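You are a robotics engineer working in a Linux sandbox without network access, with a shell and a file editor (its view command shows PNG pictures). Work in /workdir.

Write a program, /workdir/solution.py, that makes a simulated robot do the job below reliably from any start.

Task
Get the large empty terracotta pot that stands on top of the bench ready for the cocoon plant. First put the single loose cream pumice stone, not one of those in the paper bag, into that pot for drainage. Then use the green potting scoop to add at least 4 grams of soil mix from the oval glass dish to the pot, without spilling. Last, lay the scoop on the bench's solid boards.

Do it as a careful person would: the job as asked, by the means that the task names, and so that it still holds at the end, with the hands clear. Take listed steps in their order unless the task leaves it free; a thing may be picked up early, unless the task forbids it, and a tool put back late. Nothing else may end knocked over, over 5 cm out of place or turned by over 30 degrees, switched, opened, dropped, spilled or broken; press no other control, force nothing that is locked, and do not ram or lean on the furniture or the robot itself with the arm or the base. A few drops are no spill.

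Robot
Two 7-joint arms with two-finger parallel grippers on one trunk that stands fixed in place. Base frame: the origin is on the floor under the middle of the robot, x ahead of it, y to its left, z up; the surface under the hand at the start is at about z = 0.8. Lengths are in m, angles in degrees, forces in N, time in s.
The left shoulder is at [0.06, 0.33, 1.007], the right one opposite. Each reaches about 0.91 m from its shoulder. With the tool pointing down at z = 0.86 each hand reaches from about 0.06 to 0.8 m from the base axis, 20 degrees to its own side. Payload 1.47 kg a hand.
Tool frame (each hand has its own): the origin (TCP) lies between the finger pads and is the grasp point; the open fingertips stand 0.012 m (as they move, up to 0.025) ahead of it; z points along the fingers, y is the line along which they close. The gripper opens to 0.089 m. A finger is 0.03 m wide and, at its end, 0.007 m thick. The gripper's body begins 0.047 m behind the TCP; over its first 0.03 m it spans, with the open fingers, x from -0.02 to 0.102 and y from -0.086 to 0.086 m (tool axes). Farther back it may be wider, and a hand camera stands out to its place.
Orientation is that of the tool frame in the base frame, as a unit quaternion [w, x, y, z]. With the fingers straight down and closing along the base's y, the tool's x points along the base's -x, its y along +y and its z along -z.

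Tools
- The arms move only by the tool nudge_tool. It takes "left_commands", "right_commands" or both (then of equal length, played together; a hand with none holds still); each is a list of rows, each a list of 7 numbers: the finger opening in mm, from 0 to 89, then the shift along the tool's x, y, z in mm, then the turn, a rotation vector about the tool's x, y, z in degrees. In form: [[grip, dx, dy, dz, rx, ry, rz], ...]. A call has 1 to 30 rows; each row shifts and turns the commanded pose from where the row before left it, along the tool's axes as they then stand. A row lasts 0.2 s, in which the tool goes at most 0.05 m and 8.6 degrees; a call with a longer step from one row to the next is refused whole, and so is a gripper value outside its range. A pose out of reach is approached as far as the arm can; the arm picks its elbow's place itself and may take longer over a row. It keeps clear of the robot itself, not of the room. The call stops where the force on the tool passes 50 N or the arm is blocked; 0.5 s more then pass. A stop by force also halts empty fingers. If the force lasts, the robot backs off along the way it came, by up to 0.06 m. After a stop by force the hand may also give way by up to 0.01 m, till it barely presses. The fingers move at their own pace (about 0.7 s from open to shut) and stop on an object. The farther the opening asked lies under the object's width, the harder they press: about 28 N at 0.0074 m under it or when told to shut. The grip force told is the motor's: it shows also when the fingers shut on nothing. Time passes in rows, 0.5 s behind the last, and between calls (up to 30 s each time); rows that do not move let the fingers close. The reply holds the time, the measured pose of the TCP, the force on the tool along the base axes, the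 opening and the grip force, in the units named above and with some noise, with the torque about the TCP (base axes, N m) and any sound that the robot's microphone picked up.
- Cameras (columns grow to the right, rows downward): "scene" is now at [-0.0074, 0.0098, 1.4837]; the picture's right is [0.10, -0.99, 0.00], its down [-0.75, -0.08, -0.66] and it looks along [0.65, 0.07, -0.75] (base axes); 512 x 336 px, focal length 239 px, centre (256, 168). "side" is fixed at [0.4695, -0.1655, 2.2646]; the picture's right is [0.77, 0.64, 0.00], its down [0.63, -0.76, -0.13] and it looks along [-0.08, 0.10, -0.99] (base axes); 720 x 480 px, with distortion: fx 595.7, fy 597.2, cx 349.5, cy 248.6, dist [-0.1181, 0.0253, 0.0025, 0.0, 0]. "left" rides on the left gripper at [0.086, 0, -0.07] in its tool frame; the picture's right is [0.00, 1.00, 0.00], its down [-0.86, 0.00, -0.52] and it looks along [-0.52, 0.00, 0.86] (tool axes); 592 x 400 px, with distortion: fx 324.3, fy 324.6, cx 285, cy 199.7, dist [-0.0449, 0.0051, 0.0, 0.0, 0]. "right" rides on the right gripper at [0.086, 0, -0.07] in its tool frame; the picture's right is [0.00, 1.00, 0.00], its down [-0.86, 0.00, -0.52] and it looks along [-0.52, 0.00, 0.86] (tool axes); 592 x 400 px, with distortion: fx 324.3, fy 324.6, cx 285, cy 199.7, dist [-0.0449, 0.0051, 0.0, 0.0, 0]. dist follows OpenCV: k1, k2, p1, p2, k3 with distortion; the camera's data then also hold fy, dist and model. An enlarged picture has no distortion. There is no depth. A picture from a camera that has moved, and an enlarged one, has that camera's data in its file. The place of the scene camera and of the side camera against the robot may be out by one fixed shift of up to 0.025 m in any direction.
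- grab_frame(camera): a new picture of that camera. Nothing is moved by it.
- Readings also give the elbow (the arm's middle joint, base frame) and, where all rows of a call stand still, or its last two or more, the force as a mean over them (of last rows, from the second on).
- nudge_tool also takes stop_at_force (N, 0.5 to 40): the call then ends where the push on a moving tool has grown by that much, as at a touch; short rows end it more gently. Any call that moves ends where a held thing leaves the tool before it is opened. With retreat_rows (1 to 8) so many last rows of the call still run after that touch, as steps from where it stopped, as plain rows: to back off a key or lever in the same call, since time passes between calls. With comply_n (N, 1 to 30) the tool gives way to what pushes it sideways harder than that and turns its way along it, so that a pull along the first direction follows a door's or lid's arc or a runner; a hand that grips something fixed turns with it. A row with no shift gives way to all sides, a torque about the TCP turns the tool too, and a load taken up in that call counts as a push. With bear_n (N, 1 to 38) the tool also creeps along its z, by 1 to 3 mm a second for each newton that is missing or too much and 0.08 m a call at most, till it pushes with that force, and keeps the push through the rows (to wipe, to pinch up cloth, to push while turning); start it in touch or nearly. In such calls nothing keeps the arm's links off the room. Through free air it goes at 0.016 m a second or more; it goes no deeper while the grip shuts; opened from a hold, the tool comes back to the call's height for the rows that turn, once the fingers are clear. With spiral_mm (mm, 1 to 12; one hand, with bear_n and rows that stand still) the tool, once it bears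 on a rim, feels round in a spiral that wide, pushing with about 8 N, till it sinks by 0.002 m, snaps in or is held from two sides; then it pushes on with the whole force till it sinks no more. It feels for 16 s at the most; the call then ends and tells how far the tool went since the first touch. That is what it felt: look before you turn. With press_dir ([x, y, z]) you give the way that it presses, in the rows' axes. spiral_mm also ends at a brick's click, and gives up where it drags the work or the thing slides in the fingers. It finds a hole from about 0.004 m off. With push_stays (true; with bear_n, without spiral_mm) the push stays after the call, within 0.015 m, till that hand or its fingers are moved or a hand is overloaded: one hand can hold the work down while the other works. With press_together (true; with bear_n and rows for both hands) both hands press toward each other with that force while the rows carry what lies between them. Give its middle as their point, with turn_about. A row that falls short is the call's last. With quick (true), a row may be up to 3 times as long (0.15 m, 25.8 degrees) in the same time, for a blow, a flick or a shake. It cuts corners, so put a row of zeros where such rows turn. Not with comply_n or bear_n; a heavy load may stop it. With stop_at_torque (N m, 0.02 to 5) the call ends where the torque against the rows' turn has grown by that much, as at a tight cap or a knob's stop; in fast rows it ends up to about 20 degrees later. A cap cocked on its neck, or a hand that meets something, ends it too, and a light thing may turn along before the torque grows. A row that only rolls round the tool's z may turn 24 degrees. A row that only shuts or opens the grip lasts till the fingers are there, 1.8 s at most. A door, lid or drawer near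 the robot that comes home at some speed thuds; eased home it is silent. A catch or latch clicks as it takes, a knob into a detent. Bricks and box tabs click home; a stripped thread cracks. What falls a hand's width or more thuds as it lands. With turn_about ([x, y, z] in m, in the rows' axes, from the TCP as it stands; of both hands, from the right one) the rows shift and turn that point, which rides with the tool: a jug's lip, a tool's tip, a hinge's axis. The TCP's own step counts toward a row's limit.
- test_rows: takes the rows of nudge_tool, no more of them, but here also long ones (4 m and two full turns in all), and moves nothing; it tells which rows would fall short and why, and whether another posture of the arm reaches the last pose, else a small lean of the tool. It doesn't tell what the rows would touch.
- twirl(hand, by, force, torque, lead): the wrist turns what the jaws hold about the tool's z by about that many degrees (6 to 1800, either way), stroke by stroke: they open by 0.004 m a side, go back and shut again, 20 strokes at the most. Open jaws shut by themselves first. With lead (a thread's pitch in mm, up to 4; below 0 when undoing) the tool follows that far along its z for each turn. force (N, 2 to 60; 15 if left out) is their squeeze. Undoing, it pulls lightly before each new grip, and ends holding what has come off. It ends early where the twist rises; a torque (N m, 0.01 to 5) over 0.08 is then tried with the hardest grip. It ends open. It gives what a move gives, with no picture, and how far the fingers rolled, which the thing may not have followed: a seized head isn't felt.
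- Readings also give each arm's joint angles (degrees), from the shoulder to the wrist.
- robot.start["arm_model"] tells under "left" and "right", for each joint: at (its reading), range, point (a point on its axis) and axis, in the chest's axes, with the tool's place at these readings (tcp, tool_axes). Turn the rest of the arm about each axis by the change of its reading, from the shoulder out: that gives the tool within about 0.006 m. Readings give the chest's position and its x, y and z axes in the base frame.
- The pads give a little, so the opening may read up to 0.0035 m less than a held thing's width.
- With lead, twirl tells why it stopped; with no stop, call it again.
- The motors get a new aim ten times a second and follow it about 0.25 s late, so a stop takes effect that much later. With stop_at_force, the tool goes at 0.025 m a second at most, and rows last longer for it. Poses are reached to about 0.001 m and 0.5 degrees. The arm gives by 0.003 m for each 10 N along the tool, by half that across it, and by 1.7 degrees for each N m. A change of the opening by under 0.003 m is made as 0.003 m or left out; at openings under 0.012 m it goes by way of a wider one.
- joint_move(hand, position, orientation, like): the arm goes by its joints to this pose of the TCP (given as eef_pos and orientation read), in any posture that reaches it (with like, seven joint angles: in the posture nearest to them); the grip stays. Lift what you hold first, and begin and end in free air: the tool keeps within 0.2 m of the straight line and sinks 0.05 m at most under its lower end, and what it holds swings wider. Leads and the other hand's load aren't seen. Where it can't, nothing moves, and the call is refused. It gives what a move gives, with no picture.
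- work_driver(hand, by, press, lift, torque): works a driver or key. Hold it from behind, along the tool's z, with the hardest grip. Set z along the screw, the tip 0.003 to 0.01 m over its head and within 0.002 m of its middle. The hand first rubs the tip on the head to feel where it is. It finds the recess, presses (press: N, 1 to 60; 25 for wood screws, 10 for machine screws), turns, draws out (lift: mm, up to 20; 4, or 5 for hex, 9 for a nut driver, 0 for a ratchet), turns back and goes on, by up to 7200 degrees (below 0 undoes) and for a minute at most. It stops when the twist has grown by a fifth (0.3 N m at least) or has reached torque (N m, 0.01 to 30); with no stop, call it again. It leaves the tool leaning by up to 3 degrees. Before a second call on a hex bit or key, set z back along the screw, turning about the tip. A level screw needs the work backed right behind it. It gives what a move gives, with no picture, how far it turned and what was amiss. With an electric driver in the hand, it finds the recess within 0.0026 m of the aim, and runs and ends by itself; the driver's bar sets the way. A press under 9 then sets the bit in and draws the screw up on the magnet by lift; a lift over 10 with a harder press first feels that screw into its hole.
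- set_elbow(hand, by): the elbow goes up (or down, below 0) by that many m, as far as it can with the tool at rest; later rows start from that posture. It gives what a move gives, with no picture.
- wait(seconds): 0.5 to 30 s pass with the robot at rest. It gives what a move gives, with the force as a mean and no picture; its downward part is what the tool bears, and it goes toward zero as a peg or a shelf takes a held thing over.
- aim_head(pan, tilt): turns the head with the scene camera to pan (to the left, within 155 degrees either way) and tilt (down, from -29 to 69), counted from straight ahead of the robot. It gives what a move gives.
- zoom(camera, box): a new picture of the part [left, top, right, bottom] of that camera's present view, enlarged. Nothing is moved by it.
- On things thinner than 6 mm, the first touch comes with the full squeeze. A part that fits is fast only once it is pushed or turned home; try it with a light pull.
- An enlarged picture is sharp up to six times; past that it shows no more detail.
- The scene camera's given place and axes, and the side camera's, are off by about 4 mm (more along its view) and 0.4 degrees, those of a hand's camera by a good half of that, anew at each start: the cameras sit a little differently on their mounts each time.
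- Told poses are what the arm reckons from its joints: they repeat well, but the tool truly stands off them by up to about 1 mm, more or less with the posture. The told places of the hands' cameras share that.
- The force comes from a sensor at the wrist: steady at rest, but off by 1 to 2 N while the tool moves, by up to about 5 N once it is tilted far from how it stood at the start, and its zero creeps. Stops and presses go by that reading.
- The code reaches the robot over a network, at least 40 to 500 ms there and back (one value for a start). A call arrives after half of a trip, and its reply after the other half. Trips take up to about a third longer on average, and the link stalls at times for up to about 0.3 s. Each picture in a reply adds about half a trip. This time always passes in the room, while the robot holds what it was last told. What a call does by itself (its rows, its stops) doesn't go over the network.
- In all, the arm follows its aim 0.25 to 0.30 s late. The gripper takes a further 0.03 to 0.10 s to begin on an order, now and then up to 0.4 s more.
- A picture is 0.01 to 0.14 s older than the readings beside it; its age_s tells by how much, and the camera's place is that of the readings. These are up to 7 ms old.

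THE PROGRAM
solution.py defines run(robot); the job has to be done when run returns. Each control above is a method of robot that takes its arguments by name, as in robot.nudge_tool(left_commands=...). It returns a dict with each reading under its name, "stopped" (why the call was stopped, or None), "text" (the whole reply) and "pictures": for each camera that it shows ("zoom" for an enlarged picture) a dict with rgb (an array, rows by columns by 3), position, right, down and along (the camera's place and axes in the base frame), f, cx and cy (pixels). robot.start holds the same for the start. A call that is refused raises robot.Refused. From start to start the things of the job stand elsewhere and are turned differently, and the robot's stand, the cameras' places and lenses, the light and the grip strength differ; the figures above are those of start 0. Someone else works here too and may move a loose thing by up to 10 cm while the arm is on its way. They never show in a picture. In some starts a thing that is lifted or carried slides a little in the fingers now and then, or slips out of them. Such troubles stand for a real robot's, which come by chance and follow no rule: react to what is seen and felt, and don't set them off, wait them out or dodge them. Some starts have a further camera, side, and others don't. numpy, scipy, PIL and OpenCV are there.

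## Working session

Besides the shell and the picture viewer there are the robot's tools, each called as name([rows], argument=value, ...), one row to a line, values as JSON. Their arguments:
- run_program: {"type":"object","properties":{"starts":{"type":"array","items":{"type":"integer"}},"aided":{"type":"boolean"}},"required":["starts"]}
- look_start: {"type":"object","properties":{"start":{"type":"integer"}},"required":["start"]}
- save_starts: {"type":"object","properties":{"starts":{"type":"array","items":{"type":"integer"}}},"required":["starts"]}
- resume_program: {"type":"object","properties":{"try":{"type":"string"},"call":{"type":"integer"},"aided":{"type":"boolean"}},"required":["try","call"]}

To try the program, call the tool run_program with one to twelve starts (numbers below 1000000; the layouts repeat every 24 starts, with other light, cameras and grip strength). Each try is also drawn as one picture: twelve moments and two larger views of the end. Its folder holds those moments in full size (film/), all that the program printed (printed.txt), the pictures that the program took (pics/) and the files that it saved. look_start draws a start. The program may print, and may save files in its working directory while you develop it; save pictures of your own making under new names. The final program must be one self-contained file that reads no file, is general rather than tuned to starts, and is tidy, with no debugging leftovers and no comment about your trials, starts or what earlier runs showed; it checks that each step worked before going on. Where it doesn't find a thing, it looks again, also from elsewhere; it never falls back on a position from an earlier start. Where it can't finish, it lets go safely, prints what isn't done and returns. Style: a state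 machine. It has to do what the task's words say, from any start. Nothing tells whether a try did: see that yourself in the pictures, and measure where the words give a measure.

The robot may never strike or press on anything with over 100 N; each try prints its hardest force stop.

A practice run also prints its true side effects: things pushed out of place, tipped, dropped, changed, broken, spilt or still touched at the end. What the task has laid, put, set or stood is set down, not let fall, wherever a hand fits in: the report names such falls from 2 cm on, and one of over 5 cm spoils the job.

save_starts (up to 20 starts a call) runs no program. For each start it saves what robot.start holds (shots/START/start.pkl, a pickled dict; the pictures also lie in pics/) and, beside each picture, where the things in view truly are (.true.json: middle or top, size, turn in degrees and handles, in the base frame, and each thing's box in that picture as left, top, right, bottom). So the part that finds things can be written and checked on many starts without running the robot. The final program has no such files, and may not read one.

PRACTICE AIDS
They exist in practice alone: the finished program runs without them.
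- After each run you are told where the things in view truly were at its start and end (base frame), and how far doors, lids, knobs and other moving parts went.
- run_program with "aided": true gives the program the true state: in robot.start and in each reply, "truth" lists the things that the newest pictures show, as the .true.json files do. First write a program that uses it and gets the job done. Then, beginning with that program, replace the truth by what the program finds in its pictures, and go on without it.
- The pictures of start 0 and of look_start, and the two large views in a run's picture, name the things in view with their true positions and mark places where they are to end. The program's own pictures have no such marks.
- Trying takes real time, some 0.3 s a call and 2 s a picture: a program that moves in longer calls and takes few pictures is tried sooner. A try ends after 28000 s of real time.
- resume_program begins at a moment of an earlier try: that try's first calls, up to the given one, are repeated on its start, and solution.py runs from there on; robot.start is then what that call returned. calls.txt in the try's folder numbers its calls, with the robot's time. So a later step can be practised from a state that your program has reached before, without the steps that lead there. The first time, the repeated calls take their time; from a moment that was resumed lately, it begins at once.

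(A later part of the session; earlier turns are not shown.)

run_program(starts=[120,121,122,123,124,125,126,127,128,129,130,131])

```text
start 120: the program ran to its end; ended at 153 s after 90 calls; force stops 0; side effects: none; picture: runs/017_start120/film.png
truly, at the start (base frame, m): pumice stone middle [0.36, 0.382, 0.811], turned -6.0 degrees; large terracotta pot middle [0.388, -0.229, 0.849], turned -116.0 degrees; green potting scoop middle [0.402, -0.37, 0.804], turned 9.0 degrees; oval glass dish middle [0.39, 0.1, 0.826], turned -90.0 degrees; potting bench top [0.46, 0.05, 0.8], turned -90.0 degrees; cream glazed pot middle [0.575, -0.335, 0.858], turned -90.0 degrees; shrivelled leaf middle [0.543, -0.182, 0.803], turned -55.0 degrees; cocoon plant leaf middle [0.528, -0.028, 0.805], turned 40.0 degrees; cocoon plant leaf middle [0.572, -0.103, 0.805], turned -140.0 degrees; cocoon plant leaf middle [0.583, 0.041, 0.805], turned -70.0 degrees; pebble cup middle [0.575, -0.495, 0.838], turned -90.0 degrees; sprung prong of the tweezer spoon middle [0.565, 0.261, 0.805], turned to -0.0 degrees (shut 0.0, open 15.0); tool drawer middle [0.416, 0.05, 0.705], slid to 0.0 (shut 0.0, open 0.32)
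truly, at the end (base frame, m): pumice stone middle [0.372, -0.238, 0.819], turned -102.0 degrees; large terracotta pot middle [0.388, -0.229, 0.849], turned -116.0 degrees; green potting scoop middle [0.417, -0.43, 0.804], turned 90.0 degrees; oval glass dish middle [0.39, 0.1, 0.826], turned -90.0 degrees; potting bench top [0.46, 0.05, 0.8], turned -90.0 degrees; lid middle [0.6, 0.605, 0.894], turned -90.0 degrees; pebble cup middle [0.575, -0.495, 0.838], turned -90.0 degrees; fertiliser jar middle [0.6, 0.605, 0.849], turned -90.0 degrees; cream glazed pot middle [0.575, -0.335, 0.858], turned -90.0 degrees; fertiliser saucer middle [0.625, 0.44, 0.809], turned -90.0 degrees; kitchen scale tare button middle [0.509, 0.74, 0.819], slid to -0.0 (shut 0.0, open 0.002); moisture meter middle [0.675, -0.668, 0.813], turned -90.0 degrees; tweezer spoon middle [0.581, 0.285, 0.805], turned 70.0 degrees; pot saucer middle [0.575, -0.71, 0.81], turned -90.0 degrees; sprung prong of the tweezer spoon middle [0.565, 0.261, 0.805], turned to -0.0 degrees (shut 0.0, open 15.0)
truly, parts that move: sprung prong of the tweezer spoon turns from 0 (shut) to 15 (open) degrees: -0 at the start, -0 to -0 on the way, -0 at the end; tool drawer slides from 0 (shut) to 320 (open) mm: 0 at the start, 0 to 0 on the way, 0 at the end; kitchen scale tare button slides from 0 (shut) to 2 (open) mm: -0 at the start, -0 to -0 on the way, -0 at the end; label drawer slides from 0 (shut) to 320 (open) mm: 0 at the start, 0 to 0 on the way, 0 at the end; cloth drawer slides from 0 (shut) to 320 (open) mm: 0 at the start, 0 to 0 on the way, 0 at the end; meter needle turns from -48 (shut) to 48 (open) degrees: -46 at the start, -46 to -46 on the way, -46 at the end
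soil area 29.2 poured 14.2 {'align_head': 1, 'survey': 2, 'find_stone': 1, 'pick_stone': 1, 'place_stone': 1, 'check_stone': 1, 'pick_scoop': 1, 'dig': 1, 'pour': 1, 'lay_scoop': 1, 'check_job': 1}
Done: the stone and the soil mix are in the pot, and the scoop lies on the bench.

start 121: the program ran to its end; ended at 147 s after 81 calls; force stops 0; side effects: none; picture: runs/017_start121/film.png
truly, at the start (base frame, m): pumice stone middle [0.357, 0.313, 0.811], turned -39.0 degrees; large terracotta pot middle [0.408, -0.222, 0.849], turned 143.0 degrees; green potting scoop middle [0.343, -0.392, 0.804], turned -148.0 degrees; oval glass dish middle [0.361, 0.105, 0.826], turned -88.0 degrees; potting bench top [0.46, 0.05, 0.8], turned -90.0 degrees; cream glazed pot middle [0.575, -0.335, 0.858], turned -90.0 degrees; shrivelled leaf middle [0.543, -0.182, 0.803], turned -55.0 degrees; cocoon plant leaf middle [0.572, -0.103, 0.805], turned -140.0 degrees; pebble cup middle [0.575, -0.495, 0.838], turned -90.0 degrees; cocoon plant leaf middle [0.528, -0.028, 0.805], turned 40.0 degrees; cocoon plant leaf middle [0.583, 0.041, 0.805], turned -70.0 degrees
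truly, at the end (base frame, m): pumice stone middle [0.384, -0.24, 0.815], turned -78.0 degrees; large terracotta pot middle [0.408, -0.222, 0.849], turned 143.0 degrees; green potting scoop middle [0.344, -0.433, 0.804], turned 90.0 degrees; oval glass dish middle [0.361, 0.105, 0.826], turned -88.0 degrees; potting bench top [0.46, 0.05, 0.8], turned -90.0 degrees; lid middle [0.6, 0.605, 0.894], turned -90.0 degrees; pebble cup middle [0.575, -0.495, 0.838], turned -90.0 degrees; fertiliser jar middle [0.6, 0.605, 0.849], turned -90.0 degrees; cream glazed pot middle [0.575, -0.335, 0.858], turned -90.0 degrees; fertiliser saucer middle [0.625, 0.44, 0.809], turned -90.0 degrees; kitchen scale tare button middle [0.509, 0.74, 0.819], slid to -0.0 (shut 0.0, open 0.002); moisture meter middle [0.675, -0.668, 0.813], turned -90.0 degrees; pot saucer middle [0.575, -0.71, 0.81], turned -90.0 degrees; tweezer spoon middle [0.581, 0.285, 0.805], turned 70.0 degrees; sprung prong of the tweezer spoon middle [0.565, 0.261, 0.805], turned to -0.0 degrees (shut 0.0, open 15.0)
truly, parts that move: sprung prong of the tweezer spoon turns from 0 (shut) to 15 (open) degrees: -0 at the start, -0 to -0 on the way, -0 at the end; kitchen scale tare button slides from 0 (shut) to 2 (open) mm: -0 at the start, -0 to -0 on the way, -0 at the end; tool drawer slides from 0 (shut) to 320 (open) mm: 0 at the start, 0 to 0 on the way, 0 at the end; label drawer slides from 0 (shut) to 320 (open) mm: 0 at the start, 0 to 0 on the way, 0 at the end; cloth drawer slides from 0 (shut) to 320 (open) mm: 0 at the start, 0 to 0 on the way, 0 at the end
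soil area 32.3 poured 13.2 {'align_head': 1, 'survey': 2, 'find_stone': 1, 'pick_stone': 1, 'place_stone': 1, 'check_stone': 1, 'pick_scoop': 1, 'dig': 1, 'pour': 1, 'lay_scoop': 1, 'check_job': 1}
Done: the stone and the soil mix are in the pot, and the scoop lies on the bench.

start 122: the program ran to its end; ended at 221 s after 138 calls; force stops 0; side effects: big spoon is still touched; picture: runs/017_start122/film.png
truly, at the start (base frame, m): pumice stone middle [0.346, 0.275, 0.811], turned -63.0 degrees; large terracotta pot middle [0.45, -0.2, 0.849], turned -90.0 degrees; green potting scoop middle [0.341, -0.435, 0.804], turned -72.0 degrees; oval glass dish middle [0.44, 0.05, 0.826], turned -90.0 degrees; potting bench top [0.51, 0.0, 0.8], turned -90.0 degrees; cocoon plant leaf middle [0.633, -0.009, 0.805], turned -70.0 degrees; sprung prong of the tweezer spoon middle [0.615, 0.211, 0.805], turned to -0.0 degrees (shut 0.0, open 15.0); cocoon plant leaf middle [0.578, -0.078, 0.805], turned 40.0 degrees; tweezer spoon middle [0.631, 0.235, 0.805], turned 70.0 degrees; cocoon plant leaf middle [0.622, -0.153, 0.805], turned -140.0 degrees; cream glazed pot middle [0.625, -0.385, 0.858], turned -90.0 degrees; shrivelled leaf middle [0.593, -0.232, 0.803], turned -55.0 degrees; tool drawer middle [0.466, 0.0, 0.705], slid to 0.0 (shut 0.0, open 0.32)
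truly, at the end (base frame, m): pumice stone middle [0.458, -0.191, 0.818], turned -34.0 degrees; large terracotta pot middle [0.45, -0.2, 0.849], turned -90.0 degrees; green potting scoop middle [0.345, -0.466, 1.025], turned 89.0 degrees; oval glass dish middle [0.44, 0.05, 0.826], turned -90.0 degrees; potting bench top [0.51, 0.0, 0.8], turned -90.0 degrees; lid middle [0.65, 0.555, 0.894], turned -90.0 degrees; cream glazed pot middle [0.625, -0.385, 0.858], turned -90.0 degrees; pebble cup middle [0.625, -0.545, 0.838], turned -90.0 degrees; cloth drawer middle [0.467, -0.533, 0.705], slid to 0.0 (shut 0.0, open 0.32); fertiliser jar middle [0.65, 0.555, 0.849], turned -90.0 degrees; kitchen scale tare button middle [0.559, 0.69, 0.819], slid to -0.0 (shut 0.0, open 0.002); shrivelled leaf middle [0.593, -0.232, 0.803], turned -55.0 degrees; fertiliser saucer middle [0.675, 0.39, 0.809], turned -90.0 degrees
truly, parts that move: sprung prong of the tweezer spoon turns from 0 (shut) to 15 (open) degrees: -0 at the start, -0 to -0 on the way, -0 at the end; tool drawer slides from 0 (shut) to 320 (open) mm: 0 at the start, 0 to 0 on the way, 0 at the end; kitchen scale tare button slides from 0 (shut) to 2 (open) mm: -0 at the start, -0 to -0 on the way, -0 at the end; label drawer slides from 0 (shut) to 320 (open) mm: 0 at the start, 0 to 0 on the way, 0 at the end; cloth drawer slides from 0 (shut) to 320 (open) mm: 0 at the start, 0 to 0 on the way, 0 at the end
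pick_stone: the left hand lost what it held
lay_scoop: the scoop did not come to rest on the boards
lay_scoop: the scoop did not come to rest on the boards
lay_scoop: the scoop did not come to rest on the boards
survey: joint_move was refused: it found no way there; nothing moved
survey: joint_move was refused: it found no way there; nothing moved
survey: joint_move was refused: it found no way there; nothing moved
survey: joint_move was refused: it found no way there; nothing moved
survey: joint_move was refused: it found no way there; nothing moved
survey: joint_move was refused: it found no way there; nothing moved
survey: joint_move was refused: it found no way there; nothing moved
survey: joint_move was refused: it found no way there; nothing moved
survey: joint_move was refused: it found no way there; nothing moved
survey: joint_move was refused: it found no way there; nothing moved
survey: joint_move was refused: it found no way there; nothing moved
give_up: joint_move was refused: it found no way there; nothing moved
give_up: joint_move was refused: it found no way there; nothing moved
Not done: the scoop has not been laid on the boards.

start 123: the program ran to its end; ended at 136 s after 81 calls; force stops 0; side effects: none; picture: runs/017_start123/film.png
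truly, at the start (base frame, m): pumice stone middle [0.517, 0.529, 0.811], turned -99.0 degrees; large terracotta pot middle [0.371, -0.214, 0.849], turned 37.0 degrees; green potting scoop middle [0.425, -0.437, 0.804], turned 32.0 degrees; oval glass dish middle [0.44, 0.1, 0.826], turned -90.0 degrees; potting bench top [0.51, 0.05, 0.8], turned -90.0 degrees; cocoon plant leaf middle [0.578, -0.028, 0.805], turned 40.0 degrees; cocoon plant leaf middle [0.633, 0.041, 0.805], turned -70.0 degrees; shrivelled leaf middle [0.593, -0.182, 0.803], turned -55.0 degrees; sprung prong of the tweezer spoon middle [0.615, 0.261, 0.805], turned to -0.0 degrees (shut 0.0, open 15.0); cream glazed pot middle [0.625, -0.335, 0.858], turned -90.0 degrees; tool drawer middle [0.466, 0.05, 0.705], slid to 0.0 (shut 0.0, open 0.32)
truly, at the end (base frame, m): pumice stone middle [0.371, -0.218, 0.817], turned -167.0 degrees; large terracotta pot middle [0.371, -0.214, 0.849], turned 37.0 degrees; green potting scoop middle [0.425, -0.437, 0.804], turned 90.0 degrees; oval glass dish middle [0.44, 0.1, 0.826], turned -90.0 degrees; potting bench top [0.51, 0.05, 0.8], turned -90.0 degrees; lid middle [0.65, 0.605, 0.894], turned -90.0 degrees; pebble cup middle [0.625, -0.495, 0.838], turned -90.0 degrees; fertiliser jar middle [0.65, 0.605, 0.849], turned -90.0 degrees; cream glazed pot middle [0.625, -0.335, 0.858], turned -90.0 degrees; fertiliser saucer middle [0.675, 0.44, 0.809], turned -90.0 degrees; kitchen scale tare button middle [0.559, 0.74, 0.819], slid to -0.0 (shut 0.0, open 0.002)
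truly, parts that move: sprung prong of the tweezer spoon turns from 0 (shut) to 15 (open) degrees: -0 at the start, -0 to -0 on the way, -0 at the end; tool drawer slides from 0 (shut) to 320 (open) mm: 0 at the start, 0 to 0 on the way, 0 at the end; kitchen scale tare button slides from 0 (shut) to 2 (open) mm: -0 at the start, -0 to -0 on the way, -0 at the end; label drawer slides from 0 (shut) to 320 (open) mm: 0 at the start, 0 to 0 on the way, 0 at the end; cloth drawer slides from 0 (shut) to 320 (open) mm: 0 at the start, 0 to 0 on the way, 0 at the end; meter needle turns from -48 (shut) to 48 (open) degrees: -46 at the start, -46 to -46 on the way, -46 at the end
soil area 27.7 poured 12.1 {'align_head': 1, 'survey': 2, 'find_stone': 1, 'pick_stone': 1, 'place_stone': 1, 'check_stone': 1, 'pick_scoop': 1, 'dig': 1, 'pour': 1, 'lay_scoop': 1, 'check_job': 1}
Done: the stone and the soil mix are in the pot, and the scoop lies on the bench.

start 124: the program ran to its end; ended at 127 s after 81 calls; force stops 0; side effects: none; picture: runs/017_start124/film.png
truly, at the start (base frame, m): pumice stone middle [0.514, 0.363, 0.811], turned 177.0 degrees; large terracotta pot middle [0.418, -0.123, 0.849], turned -176.0 degrees; green potting scoop middle [0.348, -0.296, 0.804], turned 154.0 degrees; oval glass dish middle [0.398, 0.137, 0.826], turned -90.0 degrees; potting bench top [0.51, 0.05, 0.8], turned -90.0 degrees
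truly, at the end (base frame, m): pumice stone middle [0.445, -0.108, 0.815], turned 131.0 degrees; large terracotta pot middle [0.418, -0.123, 0.849], turned -176.0 degrees; green potting scoop middle [0.337, -0.339, 0.804], turned 90.0 degrees; oval glass dish middle [0.398, 0.137, 0.826], turned -90.0 degrees; potting bench top [0.51, 0.05, 0.8], turned -90.0 degrees; lid middle [0.65, 0.605, 0.894], turned -90.0 degrees; pebble cup middle [0.625, -0.495, 0.838], turned -90.0 degrees; fertiliser jar middle [0.65, 0.605, 0.849], turned -90.0 degrees; cream glazed pot middle [0.625, -0.335, 0.858], turned -90.0 degrees; fertiliser saucer middle [0.675, 0.44, 0.809], turned -90.0 degrees; kitchen scale tare button middle [0.559, 0.74, 0.819], slid to -0.0 (shut 0.0, open 0.002)
truly, parts that move: tool drawer slides from 0 (shut) to 320 (open) mm: 0 at the start, 0 to 0 on the way, 0 at the end; kitchen scale tare button slides from 0 (shut) to 2 (open) mm: -0 at the start, -0 to -0 on the way, -0 at the end; sprung prong of the tweezer spoon turns from 0 (shut) to 15 (open) degrees: -0 at the start, -0 to -0 on the way, -0 at the end; label drawer slides from 0 (shut) to 320 (open) mm: 0 at the start, 0 to 0 on the way, 0 at the end; cloth drawer slides from 0 (shut) to 320 (open) mm: 0 at the start, 0 to 0 on the way, 0 at the end
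soil area 36.8 poured 11.8 {'align_head': 1, 'survey': 2, 'find_stone': 1, 'pick_stone': 1, 'place_stone': 1, 'check_stone': 1, 'pick_scoop': 1, 'dig': 1, 'pour': 1, 'lay_scoop': 1, 'check_job': 1}
Done: the stone and the soil mix are in the pot, and the scoop lies on the bench.

start 125: the program ran to its end; ended at 141 s after 82 calls; force stops 0; side effects: none; picture: runs/017_start125/film.png
truly, at the start (base frame, m): pumice stone middle [0.286, 0.346, 0.811], turned 179.0 degrees; large terracotta pot middle [0.359, -0.159, 0.849], turned 82.0 degrees; green potting scoop middle [0.329, -0.382, 0.804], turned 8.0 degrees; oval glass dish middle [0.324, 0.122, 0.826], turned -104.0 degrees; potting bench top [0.46, 0.05, 0.8], turned -90.0 degrees; cocoon plant leaf middle [0.528, -0.028, 0.805], turned 40.0 degrees; cocoon plant leaf middle [0.583, 0.041, 0.805], turned -70.0 degrees; shrivelled leaf middle [0.543, -0.182, 0.803], turned -55.0 degrees; cream glazed pot middle [0.575, -0.335, 0.858], turned -90.0 degrees; cocoon plant leaf middle [0.572, -0.103, 0.805], turned -140.0 degrees; sprung prong of the tweezer spoon middle [0.565, 0.261, 0.805], turned to -0.0 degrees (shut 0.0, open 15.0); tool drawer middle [0.416, 0.05, 0.705], slid to 0.0 (shut 0.0, open 0.32)
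truly, at the end (base frame, m): pumice stone middle [0.385, -0.144, 0.815], turned 87.0 degrees; large terracotta pot middle [0.359, -0.159, 0.849], turned 82.0 degrees; green potting scoop middle [0.313, -0.409, 0.804], turned 90.0 degrees; oval glass dish middle [0.324, 0.122, 0.826], turned -104.0 degrees; potting bench top [0.46, 0.05, 0.8], turned -90.0 degrees; lid middle [0.6, 0.605, 0.894], turned -90.0 degrees; pebble cup middle [0.575, -0.495, 0.838], turned -90.0 degrees; fertiliser jar middle [0.6, 0.605, 0.849], turned -90.0 degrees; cream glazed pot middle [0.575, -0.335, 0.858], turned -90.0 degrees; fertiliser saucer middle [0.625, 0.44, 0.809], turned -90.0 degrees; kitchen scale tare button middle [0.509, 0.74, 0.819], slid to -0.0 (shut 0.0, open 0.002); moisture meter middle [0.675, -0.668, 0.813], turned -90.0 degrees; pot saucer middle [0.575, -0.71, 0.81], turned -90.0 degrees; tweezer spoon middle [0.581, 0.285, 0.805], turned 70.0 degrees; sprung prong of the tweezer spoon middle [0.565, 0.261, 0.805], turned to -0.0 degrees (shut 0.0, open 15.0)
truly, parts that move: sprung prong of the tweezer spoon turns from 0 (shut) to 15 (open) degrees: -0 at the start, -0 to -0 on the way, -0 at the end; tool drawer slides from 0 (shut) to 320 (open) mm: 0 at the start, 0 to 0 on the way, 0 at the end; kitchen scale tare button slides from 0 (shut) to 2 (open) mm: -0 at the start, -0 to -0 on the way, -0 at the end; label drawer slides from 0 (shut) to 320 (open) mm: 0 at the start, 0 to 0 on the way, 0 at the end; cloth drawer slides from 0 (shut) to 320 (open) mm: 0 at the start, 0 to 0 on the way, 0 at the end
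soil area 32.1 poured 14.4 {'align_head': 1, 'survey': 2, 'find_stone': 1, 'pick_stone': 1, 'place_stone': 1, 'check_stone': 1, 'pick_scoop': 1, 'dig': 1, 'pour': 1, 'lay_scoop': 1, 'check_job': 1}
Done: the stone and the soil mix are in the pot, and the scoop lies on the bench.

start 126: the program ran to its end; ended at 195 s after 90 calls; force stops 0; side effects: none; picture: runs/017_start126/film.png
truly, at the start (base frame, m): pumice stone middle [0.468, 0.358, 0.811], turned 89.0 degrees; large terracotta pot middle [0.471, -0.194, 0.849], turned -80.0 degrees; green potting scoop middle [0.395, -0.336, 0.804], turned -19.0 degrees; oval glass dish middle [0.369, 0.105, 0.826], turned -80.0 degrees; potting bench top [0.51, 0.05, 0.8], turned -90.0 degrees; cocoon plant leaf middle [0.578, -0.028, 0.805], turned 40.0 degrees; cream glazed pot middle [0.625, -0.335, 0.858], turned -90.0 degrees; shrivelled leaf middle [0.593, -0.182, 0.803], turned -55.0 degrees
truly, at the end (base frame, m): pumice stone middle [0.459, -0.211, 0.819], turned -19.0 degrees; large terracotta pot middle [0.471, -0.194, 0.849], turned -80.0 degrees; green potting scoop middle [0.362, -0.337, 0.804], turned 90.0 degrees; oval glass dish middle [0.369, 0.105, 0.826], turned -80.0 degrees; potting bench top [0.51, 0.05, 0.8], turned -90.0 degrees; lid middle [0.65, 0.605, 0.894], turned -90.0 degrees; pebble cup middle [0.625, -0.495, 0.838], turned -90.0 degrees; fertiliser jar middle [0.65, 0.605, 0.849], turned -90.0 degrees; cream glazed pot middle [0.625, -0.335, 0.858], turned -90.0 degrees; fertiliser saucer middle [0.675, 0.44, 0.809], turned -90.0 degrees; kitchen scale tare button middle [0.559, 0.74, 0.819], slid to -0.0 (shut 0.0, open 0.002)
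truly, parts that move: kitchen scale tare button slides from 0 (shut) to 2 (open) mm: -0 at the start, -0 to -0 on the way, -0 at the end; sprung prong of the tweezer spoon turns from 0 (shut) to 15 (open) degrees: -0 at the start, -0 to -0 on the way, -0 at the end; label drawer slides from 0 (shut) to 320 (open) mm: 0 at the start, 0 to 0 on the way, 0 at the end; tool drawer slides from 0 (shut) to 320 (open) mm: 0 at the start, 0 to 0 on the way, 0 at the end; cloth drawer slides from 0 (shut) to 320 (open) mm: 0 at the start, 0 to 0 on the way, 0 at the end
soil area 37.0 poured 12.8 {'align_head': 1, 'survey': 2, 'find_stone': 1, 'pick_stone': 1, 'place_stone': 1, 'check_stone': 1, 'pick_scoop': 1, 'dig': 1, 'pour': 1, 'lay_scoop': 1, 'check_job': 1}
Done: the stone and the soil mix are in the pot, and the scoop lies on the bench.

start 127: the program ran to its end; ended at 182 s after 104 calls; force stops 0; side effects: none; picture: runs/017_start127/film.png
truly, at the start (base frame, m): pumice stone middle [0.336, 0.402, 0.811], turned -177.0 degrees; large terracotta pot middle [0.387, -0.175, 0.849], turned 113.0 degrees; green potting scoop middle [0.453, -0.373, 0.804], turned 50.0 degrees; oval glass dish middle [0.44, 0.15, 0.826], turned -90.0 degrees; potting bench top [0.51, 0.1, 0.8], turned -90.0 degrees; cocoon plant leaf middle [0.578, 0.023, 0.805], turned 40.0 degrees; cocoon plant leaf middle [0.633, 0.091, 0.805], turned -70.0 degrees
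truly, at the end (base frame, m): pumice stone middle [0.406, -0.153, 0.815], turned 137.0 degrees; large terracotta pot middle [0.387, -0.175, 0.849], turned 113.0 degrees; green potting scoop middle [0.451, -0.374, 0.804], turned 90.0 degrees; oval glass dish middle [0.44, 0.15, 0.826], turned -90.0 degrees; potting bench top [0.51, 0.1, 0.8], turned -90.0 degrees; lid middle [0.65, 0.655, 0.894], turned -90.0 degrees; pebble cup middle [0.625, -0.445, 0.838], turned -90.0 degrees; fertiliser jar middle [0.65, 0.655, 0.849], turned -90.0 degrees; cream glazed pot middle [0.625, -0.285, 0.858], turned -90.0 degrees; fertiliser saucer middle [0.675, 0.49, 0.809], turned -90.0 degrees; pot saucer middle [0.625, -0.66, 0.81], turned -90.0 degrees; tweezer spoon middle [0.631, 0.335, 0.805], turned 70.0 degrees; sprung prong of the tweezer spoon middle [0.615, 0.311, 0.805], turned to -0.0 degrees (shut 0.0, open 15.0)
truly, parts that move: sprung prong of the tweezer spoon turns from 0 (shut) to 15 (open) degrees: -0 at the start, -0 to -0 on the way, -0 at the end; label drawer slides from 0 (shut) to 320 (open) mm: 0 at the start, 0 to 0 on the way, 0 at the end; tool drawer slides from 0 (shut) to 320 (open) mm: 0 at the start, 0 to 0 on the way, 0 at the end; cloth drawer slides from 0 (shut) to 320 (open) mm: 0 at the start, 0 to 0 on the way, 0 at the end; meter needle turns from -48 (shut) to 48 (open) degrees: -46 at the start, -46 to -46 on the way, -46 at the end
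lay_scoop: the scoop did not come to rest on the boards
lay_scoop: the scoop did not come to rest on the boards
soil area 25.5 poured 14.4 {'align_head': 1, 'survey': 4, 'find_stone': 1, 'pick_stone': 1, 'place_stone': 1, 'check_stone': 1, 'pick_scoop': 1, 'dig': 1, 'pour': 1, 'lay_scoop': 3, 'recover': 2, 'check_job': 1}
Done: the stone and the soil mix are in the pot, and the scoop lies on the bench.

start 128: the program ran to its end; ended at 157 s after 81 calls; force stops 0; side effects: none; picture: runs/017_start128/film.png
truly, at the start (base frame, m): pumice stone middle [0.534, 0.436, 0.811], turned 17.0 degrees; large terracotta pot middle [0.4, -0.15, 0.849], turned -90.0 degrees; green potting scoop middle [0.4, -0.41, 0.804], turned -135.0 degrees; oval glass dish middle [0.368, 0.12, 0.826], turned 86.0 degrees; potting bench top [0.46, 0.05, 0.8], turned -90.0 degrees; cream glazed pot middle [0.575, -0.335, 0.858], turned -90.0 degrees; shrivelled leaf middle [0.543, -0.182, 0.803], turned -55.0 degrees; pebble cup middle [0.575, -0.495, 0.838], turned -90.0 degrees; cocoon plant leaf middle [0.572, -0.103, 0.805], turned -140.0 degrees; cocoon plant leaf middle [0.528, -0.028, 0.805], turned 40.0 degrees; cocoon plant leaf middle [0.583, 0.041, 0.805], turned -70.0 degrees; sprung prong of the tweezer spoon middle [0.565, 0.261, 0.805], turned to -0.0 degrees (shut 0.0, open 15.0)
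truly, at the end (base frame, m): pumice stone middle [0.397, -0.153, 0.817], turned -57.0 degrees; large terracotta pot middle [0.4, -0.15, 0.849], turned -90.0 degrees; green potting scoop middle [0.416, -0.407, 0.804], turned 91.0 degrees; oval glass dish middle [0.368, 0.12, 0.826], turned 86.0 degrees; potting bench top [0.46, 0.05, 0.8], turned -90.0 degrees; lid middle [0.6, 0.605, 0.894], turned -90.0 degrees; pebble cup middle [0.575, -0.495, 0.838], turned -90.0 degrees; fertiliser jar middle [0.6, 0.605, 0.849], turned -90.0 degrees; cream glazed pot middle [0.575, -0.335, 0.858], turned -90.0 degrees; fertiliser saucer middle [0.625, 0.44, 0.809], turned -90.0 degrees; kitchen scale tare button middle [0.509, 0.74, 0.819], slid to -0.0 (shut 0.0, open 0.002); moisture meter middle [0.675, -0.668, 0.813], turned -90.0 degrees; tweezer spoon middle [0.581, 0.285, 0.805], turned 70.0 degrees; pot saucer middle [0.575, -0.71, 0.81], turned -90.0 degrees; sprung prong of the tweezer spoon middle [0.565, 0.261, 0.805], turned to -0.0 degrees (shut 0.0, open 15.0)
truly, parts that move: sprung prong of the tweezer spoon turns from 0 (shut) to 15 (open) degrees: -0 at the start, -0 to -0 on the way, -0 at the end; kitchen scale tare button slides from 0 (shut) to 2 (open) mm: -0 at the start, -0 to -0 on the way, -0 at the end; tool drawer slides from 0 (shut) to 320 (open) mm: 0 at the start, 0 to 0 on the way, 0 at the end; label drawer slides from 0 (shut) to 320 (open) mm: 0 at the start, 0 to 0 on the way, 0 at the end; cloth drawer slides from 0 (shut) to 320 (open) mm: 0 at the start, 0 to 0 on the way, 0 at the end
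soil area 35.1 poured 16.0 {'align_head': 1, 'survey': 2, 'find_stone': 1, 'pick_stone': 1, 'place_stone': 1, 'check_stone': 1, 'pick_scoop': 1, 'dig': 1, 'pour': 1, 'lay_scoop': 1, 'check_job': 1}
Done: the stone and the soil mix are in the pot, and the scoop lies on the bench.

start 129: the program ran to its end; ended at 153 s after 97 calls; force stops 0; side effects: none; picture: runs/017_start129/film.png
truly, at the start (base frame, m): pumice stone middle [0.534, 0.181, 0.811], turned 48.0 degrees; large terracotta pot middle [0.339, -0.145, 0.849], turned 70.0 degrees; green potting scoop middle [0.318, -0.29, 0.804], turned -179.0 degrees; oval glass dish middle [0.319, 0.122, 0.826], turned 97.0 degrees; potting bench top [0.46, 0.05, 0.8], turned -90.0 degrees; cream glazed pot middle [0.575, -0.335, 0.858], turned -90.0 degrees; shrivelled leaf middle [0.543, -0.182, 0.803], turned -55.0 degrees; cocoon plant leaf middle [0.528, -0.028, 0.805], turned 40.0 degrees; cocoon plant leaf middle [0.583, 0.041, 0.805], turned -70.0 degrees
truly, at the end (base frame, m): pumice stone middle [0.319, -0.132, 0.818], turned 119.0 degrees; large terracotta pot middle [0.339, -0.145, 0.849], turned 70.0 degrees; green potting scoop middle [0.324, -0.355, 0.804], turned 90.0 degrees; oval glass dish middle [0.319, 0.122, 0.826], turned 97.0 degrees; potting bench top [0.46, 0.05, 0.8], turned -90.0 degrees; lid middle [0.6, 0.605, 0.894], turned -90.0 degrees; pebble cup middle [0.575, -0.495, 0.838], turned -90.0 degrees; fertiliser jar middle [0.6, 0.605, 0.849], turned -90.0 degrees; cream glazed pot middle [0.575, -0.335, 0.858], turned -90.0 degrees; fertiliser saucer middle [0.625, 0.44, 0.809], turned -90.0 degrees; kitchen scale tare button middle [0.509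, 0.74, 0.819], slid to -0.0 (shut 0.0, open 0.002); moisture meter middle [0.675, -0.668, 0.813], turned -90.0 degrees; tweezer spoon middle [0.581, 0.285, 0.805], turned 70.0 degrees; pot saucer middle [0.575, -0.71, 0.81], turned -90.0 degrees; sprung prong of the tweezer spoon middle [0.565, 0.261, 0.805], turned to -0.0 degrees (shut 0.0, open 15.0)
truly, parts that move: sprung prong of the tweezer spoon turns from 0 (shut) to 15 (open) degrees: -0 at the start, -0 to -0 on the way, -0 at the end; kitchen scale tare button slides from 0 (shut) to 2 (open) mm: -0 at the start, -0 to -0 on the way, -0 at the end; tool drawer slides from 0 (shut) to 320 (open) mm: 0 at the start, 0 to 0 on the way, 0 at the end; cloth drawer slides from 0 (shut) to 320 (open) mm: 0 at the start, 0 to 0 on the way, 0 at the end
pick_stone: the left hand lost what it held
soil area 38.5 poured 15.4 {'align_head': 1, 'survey': 3, 'find_stone': 2, 'pick_stone': 2, 'recover': 1, 'place_stone': 1, 'check_stone': 1, 'pick_scoop': 1, 'dig': 1, 'pour': 1, 'lay_scoop': 1, 'check_job': 1}
Done: the stone and the soil mix are in the pot, and the scoop lies on the bench.

start 130: the program ran to its end; ended at 205 s after 131 calls; force stops 0; side effects: none; picture: runs/017_start130/film.png
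truly, at the start (base frame, m): pumice stone middle [0.52, 0.449, 0.811], turned -158.0 degrees; large terracotta pot middle [0.423, -0.209, 0.849], turned 23.0 degrees; green potting scoop middle [0.332, -0.459, 0.804], turned -97.0 degrees; oval glass dish middle [0.39, 0.05, 0.826], turned -90.0 degrees; potting bench top [0.46, 0.0, 0.8], turned -90.0 degrees; shrivelled leaf middle [0.543, -0.232, 0.803], turned -55.0 degrees; cocoon plant leaf middle [0.528, -0.078, 0.805], turned 40.0 degrees; cream glazed pot middle [0.575, -0.385, 0.858], turned -90.0 degrees; cocoon plant leaf middle [0.572, -0.153, 0.805], turned -140.0 degrees
truly, at the end (base frame, m): pumice stone middle [0.427, -0.198, 0.818], turned -170.0 degrees; large terracotta pot middle [0.423, -0.209, 0.849], turned 23.0 degrees; green potting scoop middle [0.436, -0.603, 0.808], turned 90.0 degrees; oval glass dish middle [0.39, 0.05, 0.826], turned -90.0 degrees; potting bench top [0.46, 0.0, 0.8], turned -90.0 degrees; lid middle [0.6, 0.555, 0.894], turned -90.0 degrees; pebble cup middle [0.575, -0.545, 0.838], turned -90.0 degrees; cream glazed pot middle [0.575, -0.385, 0.858], turned -90.0 degrees; fertiliser jar middle [0.6, 0.555, 0.849], turned -90.0 degrees; kitchen scale tare button middle [0.509, 0.69, 0.819], slid to -0.0 (shut 0.0, open 0.002); fertiliser saucer middle [0.625, 0.39, 0.809], turned -90.0 degrees; moisture meter middle [0.675, -0.718, 0.813], turned -90.0 degrees
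truly, parts that move: kitchen scale tare button slides from 0 (shut) to 2 (open) mm: -0 at the start, -0 to -0 on the way, -0 at the end; tool drawer slides from 0 (shut) to 320 (open) mm: 0 at the start, 0 to 0 on the way, 0 at the end; sprung prong of the tweezer spoon turns from 0 (shut) to 15 (open) degrees: -0 at the start, -0 to -0 on the way, -0 at the end; label drawer slides from 0 (shut) to 320 (open) mm: 0 at the start, 0 to 0 on the way, 0 at the end; cloth drawer slides from 0 (shut) to 320 (open) mm: 0 at the start, 0 to 0 on the way, 0 at the end; meter needle turns from -48 (shut) to 48 (open) degrees: -46 at the start, -46 to -46 on the way, -46 at the end
lay_scoop: the scoop did not come to rest on the boards
lay_scoop: the scoop did not come to rest on the boards
survey: the right hand's move was cut short: stopped (right hand): the held thing left the tool; the commanded pose is now the measured one
pick_scoop: the right hand lost what it held
soil area 34.4 poured 13.7 {'align_head': 1, 'survey': 6, 'find_stone': 1, 'pick_stone': 1, 'place_stone': 1, 'check_stone': 1, 'pick_scoop': 3, 'dig': 1, 'pour': 1, 'lay_scoop': 3, 'recover': 4, 'check_job': 1}
Done: the stone and the soil mix are in the pot, and the scoop lies on the bench.

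start 131: the program ran to its end; ended at 133 s after 81 calls; force stops 0; side effects: none; picture: runs/017_start131/film.png
truly, at the start (base frame, m): pumice stone middle [0.512, 0.251, 0.811], turned -129.0 degrees; large terracotta pot middle [0.364, -0.155, 0.849], turned 37.0 degrees; green potting scoop middle [0.297, -0.418, 0.804], turned 106.0 degrees; oval glass dish middle [0.352, 0.081, 0.826], turned -180.0 degrees; potting bench top [0.46, 0.0, 0.8], turned -90.0 degrees; cream glazed pot middle [0.575, -0.385, 0.858], turned -90.0 degrees; shrivelled leaf middle [0.543, -0.232, 0.803], turned -55.0 degrees; cocoon plant leaf middle [0.528, -0.078, 0.805], turned 40.0 degrees; cocoon plant leaf middle [0.572, -0.153, 0.805], turned -140.0 degrees; cocoon plant leaf middle [0.583, -0.009, 0.805], turned -70.0 degrees; pebble cup middle [0.575, -0.545, 0.838], turned -90.0 degrees
truly, at the end (base frame, m): pumice stone middle [0.396, -0.148, 0.816], turned 24.0 degrees; large terracotta pot middle [0.364, -0.155, 0.849], turned 37.0 degrees; green potting scoop middle [0.297, -0.419, 0.804], turned 90.0 degrees; oval glass dish middle [0.352, 0.081, 0.826], turned -180.0 degrees; potting bench top [0.46, 0.0, 0.8], turned -90.0 degrees; lid middle [0.6, 0.555, 0.894], turned -90.0 degrees; pebble cup middle [0.575, -0.545, 0.838], turned -90.0 degrees; cream glazed pot middle [0.575, -0.385, 0.858], turned -90.0 degrees; fertiliser jar middle [0.6, 0.555, 0.849], turned -90.0 degrees; kitchen scale tare button middle [0.509, 0.69, 0.819], slid to -0.0 (shut 0.0, open 0.002); fertiliser saucer middle [0.625, 0.39, 0.809], turned -90.0 degrees; moisture meter middle [0.675, -0.718, 0.813], turned -90.0 degrees
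truly, parts that move: kitchen scale tare button slides from 0 (shut) to 2 (open) mm: -0 at the start, -0 to -0 on the way, -0 at the end; tool drawer slides from 0 (shut) to 320 (open) mm: 0 at the start, 0 to 0 on the way, 0 at the end; sprung prong of the tweezer spoon turns from 0 (shut) to 15 (open) degrees: -0 at the start, -0 to -0 on the way, -0 at the end; label drawer slides from 0 (shut) to 320 (open) mm: 0 at the start, 0 to 0 on the way, 0 at the end; cloth drawer slides from 0 (shut) to 320 (open) mm: 0 at the start, 0 to 0 on the way, 0 at the end
soil area 33.8 poured 16.4 {'align_head': 1, 'survey': 2, 'find_stone': 1, 'pick_stone': 1, 'place_stone': 1, 'check_stone': 1, 'pick_scoop': 1, 'dig': 1, 'pour': 1, 'lay_scoop': 1, 'check_job': 1}
Done: the stone and the soil mix are in the pot, and the scoop lies on the bench.
```

```bash
cd /workdir/runs; for s in 122 127 130; do echo "#### $s"; awk '/== lay_scoop/{p=1} p' 017_start$s/log.txt | grep -vE "^(pot|dish)" | cut -c1-150 | head -34; done
```

```text
#### 122
== lay_scoop 161.5
  nudge t 162.6 right (0.4878 -0.2641 0.9992) w 0.0096 F (0 0.1 -0.3) (-10 -3 12 115 14 76 -123) None
  nudge t 166 right (0.3444 -0.4504 0.8606) w 0.0096 F (-0.3 0 -0.6) (-24 -8 -14 145 24 63 -142) None
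hold 1 (0.0096 -0.0001 0.015) 23.84 -0.0495 load 0
  nudge t 167.6 right (0.3443 -0.4491 0.8398) w 0.0096 F (-0.6 -0.4 -0.4) (-24 -5 -14 146 25 60 -144) None
  nudge t 169.2 right (0.3434 -0.4491 0.8336) w 0.0096 F (-0.2 0 -0.4) (-24 -4 -14 147 26 59 -144) stopped in row 4 (right hand): the force on the too
!! the scoop did not come to rest on the boards
== recover 169.2
  nudge t 170.2 left (0.4399 0.5001 1.16) w 0.0888 F (-0.4 -0.3 -0.1) (-0 -10 -20 95 -4 94 -21) None
  nudge t 172.1 right (0.3447 -0.4492 0.9807) w 0.0096 F (0.1 -0.1 -0.5) (-24 -19 -14 134 18 83 -132) None
== survey 172.1
  nudge t 173.5 right (0.3444 -0.4497 1.05) w 0.0096 F (0 0 -0.7) (-24 -21 -14 125 18 93 -128) None
  joint t 176.6 right (0.44 -0.4999 1.16) w 0.0096 (-10 -10 -12 95 -2 94 -22) None
== lay_scoop 176.6
  nudge t 182.5 right (0.3431 -0.4501 0.8597) w 0.0096 F (0 -0.4 -0.6) (7 -11 -45 146 18 61 -136) None
hold 1 (0.0096 -0.001 0.0145) 27 0.1899 load 0
  nudge t 184 right (0.3447 -0.4491 0.8382) w 0.0096 F (-0.3 -0.2 -0.3) (8 -4 -47 145 25 61 -145) None
  nudge t 185.4 right (0.3449 -0.4488 0.8353) w 0.0096 F (-0.1 -0.1 -0.6) (9 -4 -47 145 26 61 -146) stopped in row 3 (right hand): the force on the to
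!! the scoop did not come to rest on the boards
== recover 185.4
  nudge t 186.4 left (0.4399 0.5 1.16) w 0.0888 F (-0.3 -0.3 -0.1) (-0 -10 -20 95 -4 94 -21) None
  nudge t 188.2 right (0.3445 -0.4485 0.9802) w 0.0096 F (-0.1 0 -0.6) (4 -23 -40 134 13 81 -125) None
== survey 188.2
  nudge t 189.7 right (0.3453 -0.4488 1.049) w 0.0096 F (-0.3 0.2 -0.7) (5 -25 -38 125 12 91 -120) None
  joint t 192.7 right (0.44 -0.4999 1.16) w 0.0096 (3 -10 -23 95 -4 94 -21) None
== lay_scoop 192.7
  nudge t 198.5 right (0.3447 -0.4813 0.8581) w 0.0096 F (0.1 -0.1 -0.1) (36 -10 -78 140 16 64 -140) None
hold 1 (0.01 -0.0006 0.0155) 29.94 0.1474 load 0
  nudge t 200.2 right (0.3439 -0.4805 0.8378) w 0.0096 F (-0.2 -0.3 -0.7) (61 -10 -104 139 18 63 -143) None
  nudge t 201.6 right (0.3438 -0.4797 0.834) w 0.0096 F (0 0 -0.5) (62 -11 -105 140 16 62 -142) stopped in row 3 (right hand): the force on the tool c
!! the scoop did not come to rest on the boards
== recover 201.6
  nudge t 202.6 left (0.4399 0.5 1.16) w 0.0888 F (-0.4 -0.3 -0.4) (-0 -10 -20 95 -4 94 -21) None
  nudge t 204.5 right (0.3447 -0.4802 0.98) w 0.0096 F (0 0 -0.7) (66 23 -120 126 36 99 -156) None
#### 127
== lay_scoop 125
  nudge t 126.1 right (0.4266 -0.2427 0.9999) w 0.0099 F (-0.1 -0.2 -0.2) (-0 -14 4 126 17 76 -122) None
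  nudge t 129 right (0.4519 -0.3917 0.8611) w 0.0099 F (-0.7 -0.5 0.1) (-12 5 -12 131 34 63 -136) None
hold 1 (0.0079 0.0009 0.0175) 25.54 0.3045 load 0
  nudge t 130.5 right (0.452 -0.3913 0.8418) w 0.0099 F (-0.3 0 -0.4) (-11 7 -12 133 35 59 -136) None
  nudge t 132 right (0.4515 -0.3913 0.8355) w 0.0099 F (-0.3 -0.3 -0.3) (-11 7 -12 133 36 58 -137) stopped in row 3 (right hand): the force on the too
!! the scoop did not come to rest on the boards
== recover 132
  nudge t 133 left (0.44 0.4999 1.16) w 0.0889 F (0.5 0.1 0.4) (-6 -10 -16 95 -3 94 -22) None
  nudge t 134.8 right (0.4503 -0.3904 0.9798) w 0.0099 F (-0.7 0.1 -0.5) (-12 -6 -12 124 27 77 -123) None
== survey 134.8
  nudge t 136.2 right (0.4502 -0.3897 1.05) w 0.0099 F (-0.4 -0.2 -0.5) (-12 -9 -13 115 26 87 -118) None
  joint t 139 right (0.4398 -0.5007 1.16) w 0.0099 (-11 -10 -12 95 -2 94 -22) None
== lay_scoop 139
  nudge t 144.8 right (0.4514 -0.3909 0.8627) w 0.0099 F (-0.2 0 -0.4) (3 4 -26 133 34 61 -135) None
hold 1 (0.0078 0.001 0.0175) 26.32 0.5077 load 0
  nudge t 146.3 right (0.4513 -0.3915 0.8415) w 0.0099 F (-0.2 -0.5 0.3) (2 7 -25 133 38 60 -139) None
  nudge t 147.8 right (0.4513 -0.3914 0.8354) w 0.0099 F (-0.2 -0.4 -0.3) (2 8 -25 133 38 59 -140) stopped in row 4 (right hand): the force on the too
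!! the scoop did not come to rest on the boards
== recover 147.8
  nudge t 148.8 left (0.44 0.4999 1.16) w 0.0889 F (0.4 0.3 0.7) (-6 -10 -16 95 -3 94 -22) None
  nudge t 150.6 right (0.4512 -0.3909 0.9805) w 0.0099 F (-0.2 -0.3 -0.4) (1 -7 -25 124 26 77 -123) None
== survey 150.6
  nudge t 152 right (0.452 -0.3912 1.05) w 0.0099 F (-0.2 -0.4 -0.4) (1 -9 -25 115 25 86 -118) None
  joint t 154.9 right (0.4399 -0.5003 1.16) w 0.0099 (2 -10 -23 95 -4 94 -20) None
== lay_scoop 154.9
  nudge t 160.7 right (0.4518 -0.3912 0.8614) w 0.0099 F (-0.3 -0.2 -0.2) (17 6 -41 132 37 63 -137) None
hold 1 (0.0079 0.0012 0.0179) 27.34 0.4663 load 0
  nudge t 162.2 right (0.4513 -0.3915 0.8427) w 0.0099 F (-0.4 -0.3 -0.2) (16 9 -40 132 40 62 -141) None
  nudge t 163.8 right (0.4512 -0.3908 0.8336) w 0.0099 F (-0.4 -0.1 -0.4) (20 11 -44 132 43 62 -143) stopped in row 4 (right hand): the force on the t
  nudge t 165.2 right (0.4512 -0.3919 0.8337) w 0.0337 F (-0.5 -0.3 0) (19 11 -44 132 43 62 -143) None
  nudge t 166.7 right (0.4509 -0.3914 0.8643) w 0.0337 F (-0.4 -0.1 -0.4) (20 6 -45 132 37 64 -138) None
  nudge t 168.6 right (0.4517 -0.3926 1.002) w 0.0884 F (0.4 -0.9 -0.2) (19 -9 -43 121 24 79 -120) None
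scoop 0.9254 (0.4522 -0.3755 0.8112) 90
#### 130
== lay_scoop 113.4
  nudge t 116.7 right (0.3322 -0.4655 0.8663) w 0.0092 F (1.9 -1.2 0.3) (-20 -7 -21 143 21 67 -142) None
hold 1 (-0.0025 -0.0001 0.0135) 25.11 -0.4707 load 0
  nudge t 117.8 right (0.331 -0.4639 0.8439) w 0.0092 F (1.6 -1.6 -0.7) (-20 -5 -22 145 23 63 -145) None
  nudge t 119 right (0.332 -0.4647 0.8385) w 0.0092 F (1.8 -1.3 0.2) (-20 -4 -22 145 24 62 -146) stopped in row 3 (right hand): the force on the tool 
!! the scoop did not come to rest on the boards
== recover 119
  nudge t 120.6 left (0.44 0.4998 1.159) w 0.0888 F (0.5 0.1 -0.3) (3 -10 -24 95 -4 94 -20) None
  nudge t 122.3 right (0.3322 -0.4648 0.9801) w 0.0092 F (2.5 -1.7 -0.2) (-20 -18 -21 133 16 84 -133) None
== survey 122.3
  nudge t 123.5 right (0.3315 -0.4645 1.05) w 0.0092 F (1.7 -1.1 -0.7) (-20 -21 -20 124 16 95 -129) None
  joint t 126.5 right (0.4403 -0.4996 1.16) w 0.0092 (-10 -10 -12 95 -2 94 -22) None
== lay_scoop 126.5
  nudge t 131.8 right (0.3322 -0.4788 0.8642) w 0.0088 F (1.3 -1.6 0.3) (5 -8 -48 142 18 66 -142) None
hold 1 (-0.0072 0.0002 0.014) 33.07 -0.3725 load 0
  nudge t 133.1 right (0.3325 -0.4783 0.8469) w 0.0088 F (2 -1.6 0.3) (5 4 -51 138 29 72 -154) None
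  nudge t 134.5 right (0.3326 -0.4783 0.839) w 0.0088 F (1.9 -2 0.9) (4 6 -51 138 31 72 -156) stopped in row 4 (right hand): the force on the tool cha
!! the scoop did not come to rest on the boards
== recover 134.5
  nudge t 135.3 left (0.4401 0.4997 1.16) w 0.0888 F (0.4 -0.1 0) (3 -10 -24 95 -4 94 -20) None
  nudge t 136.9 right (0.3328 -0.4776 0.9799) w 0.0088 F (2.4 -1.1 0.1) (3 -16 -47 129 17 88 -135) None
== survey 136.9
  nudge t 138.2 right (0.3331 -0.4772 1.05) w 0.0088 F (2.4 -1.4 -0.1) (3 -19 -45 120 16 98 -128) None
  joint t 140.9 right (0.4247 -0.5009 1.142) w 0 (3 -18 -24 106 -5 86 -32) stopped (right hand): the held thing left the tool; the commanded pose is n
!! the right hand's move was cut short: stopped (right hand): the held thing left the tool; the commanded pose is now the measured one
== recover 140.9
  nudge t 141.7 left (0.4402 0.4997 1.16) w 0.0888 F (0.5 0 0) (3 -10 -24 95 -4 94 -20) None
  nudge t 143.2 right (0.4229 -0.5029 1.143) w 0.0888 F (-0.3 0.1 0.3) (3 -19 -24 106 -5 86 -33) None
== survey 143.2
  joint t 144.3 right (0.4396 -0.5002 1.16) w 0.0888 (2 -10 -22 95 -4 94 -20) None
scoop 0.8914 (0.408 -0.552 0.8112) 30
== pick_scoop 144.3
lean 26 (0 0 0 0)
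  nudge t 146.7 right (0.4402 -0.5001 1.16) w 0.0888 F (-0.1 -0.2 0.1) (2 -10 -22 95 -4 94 -20) None
```

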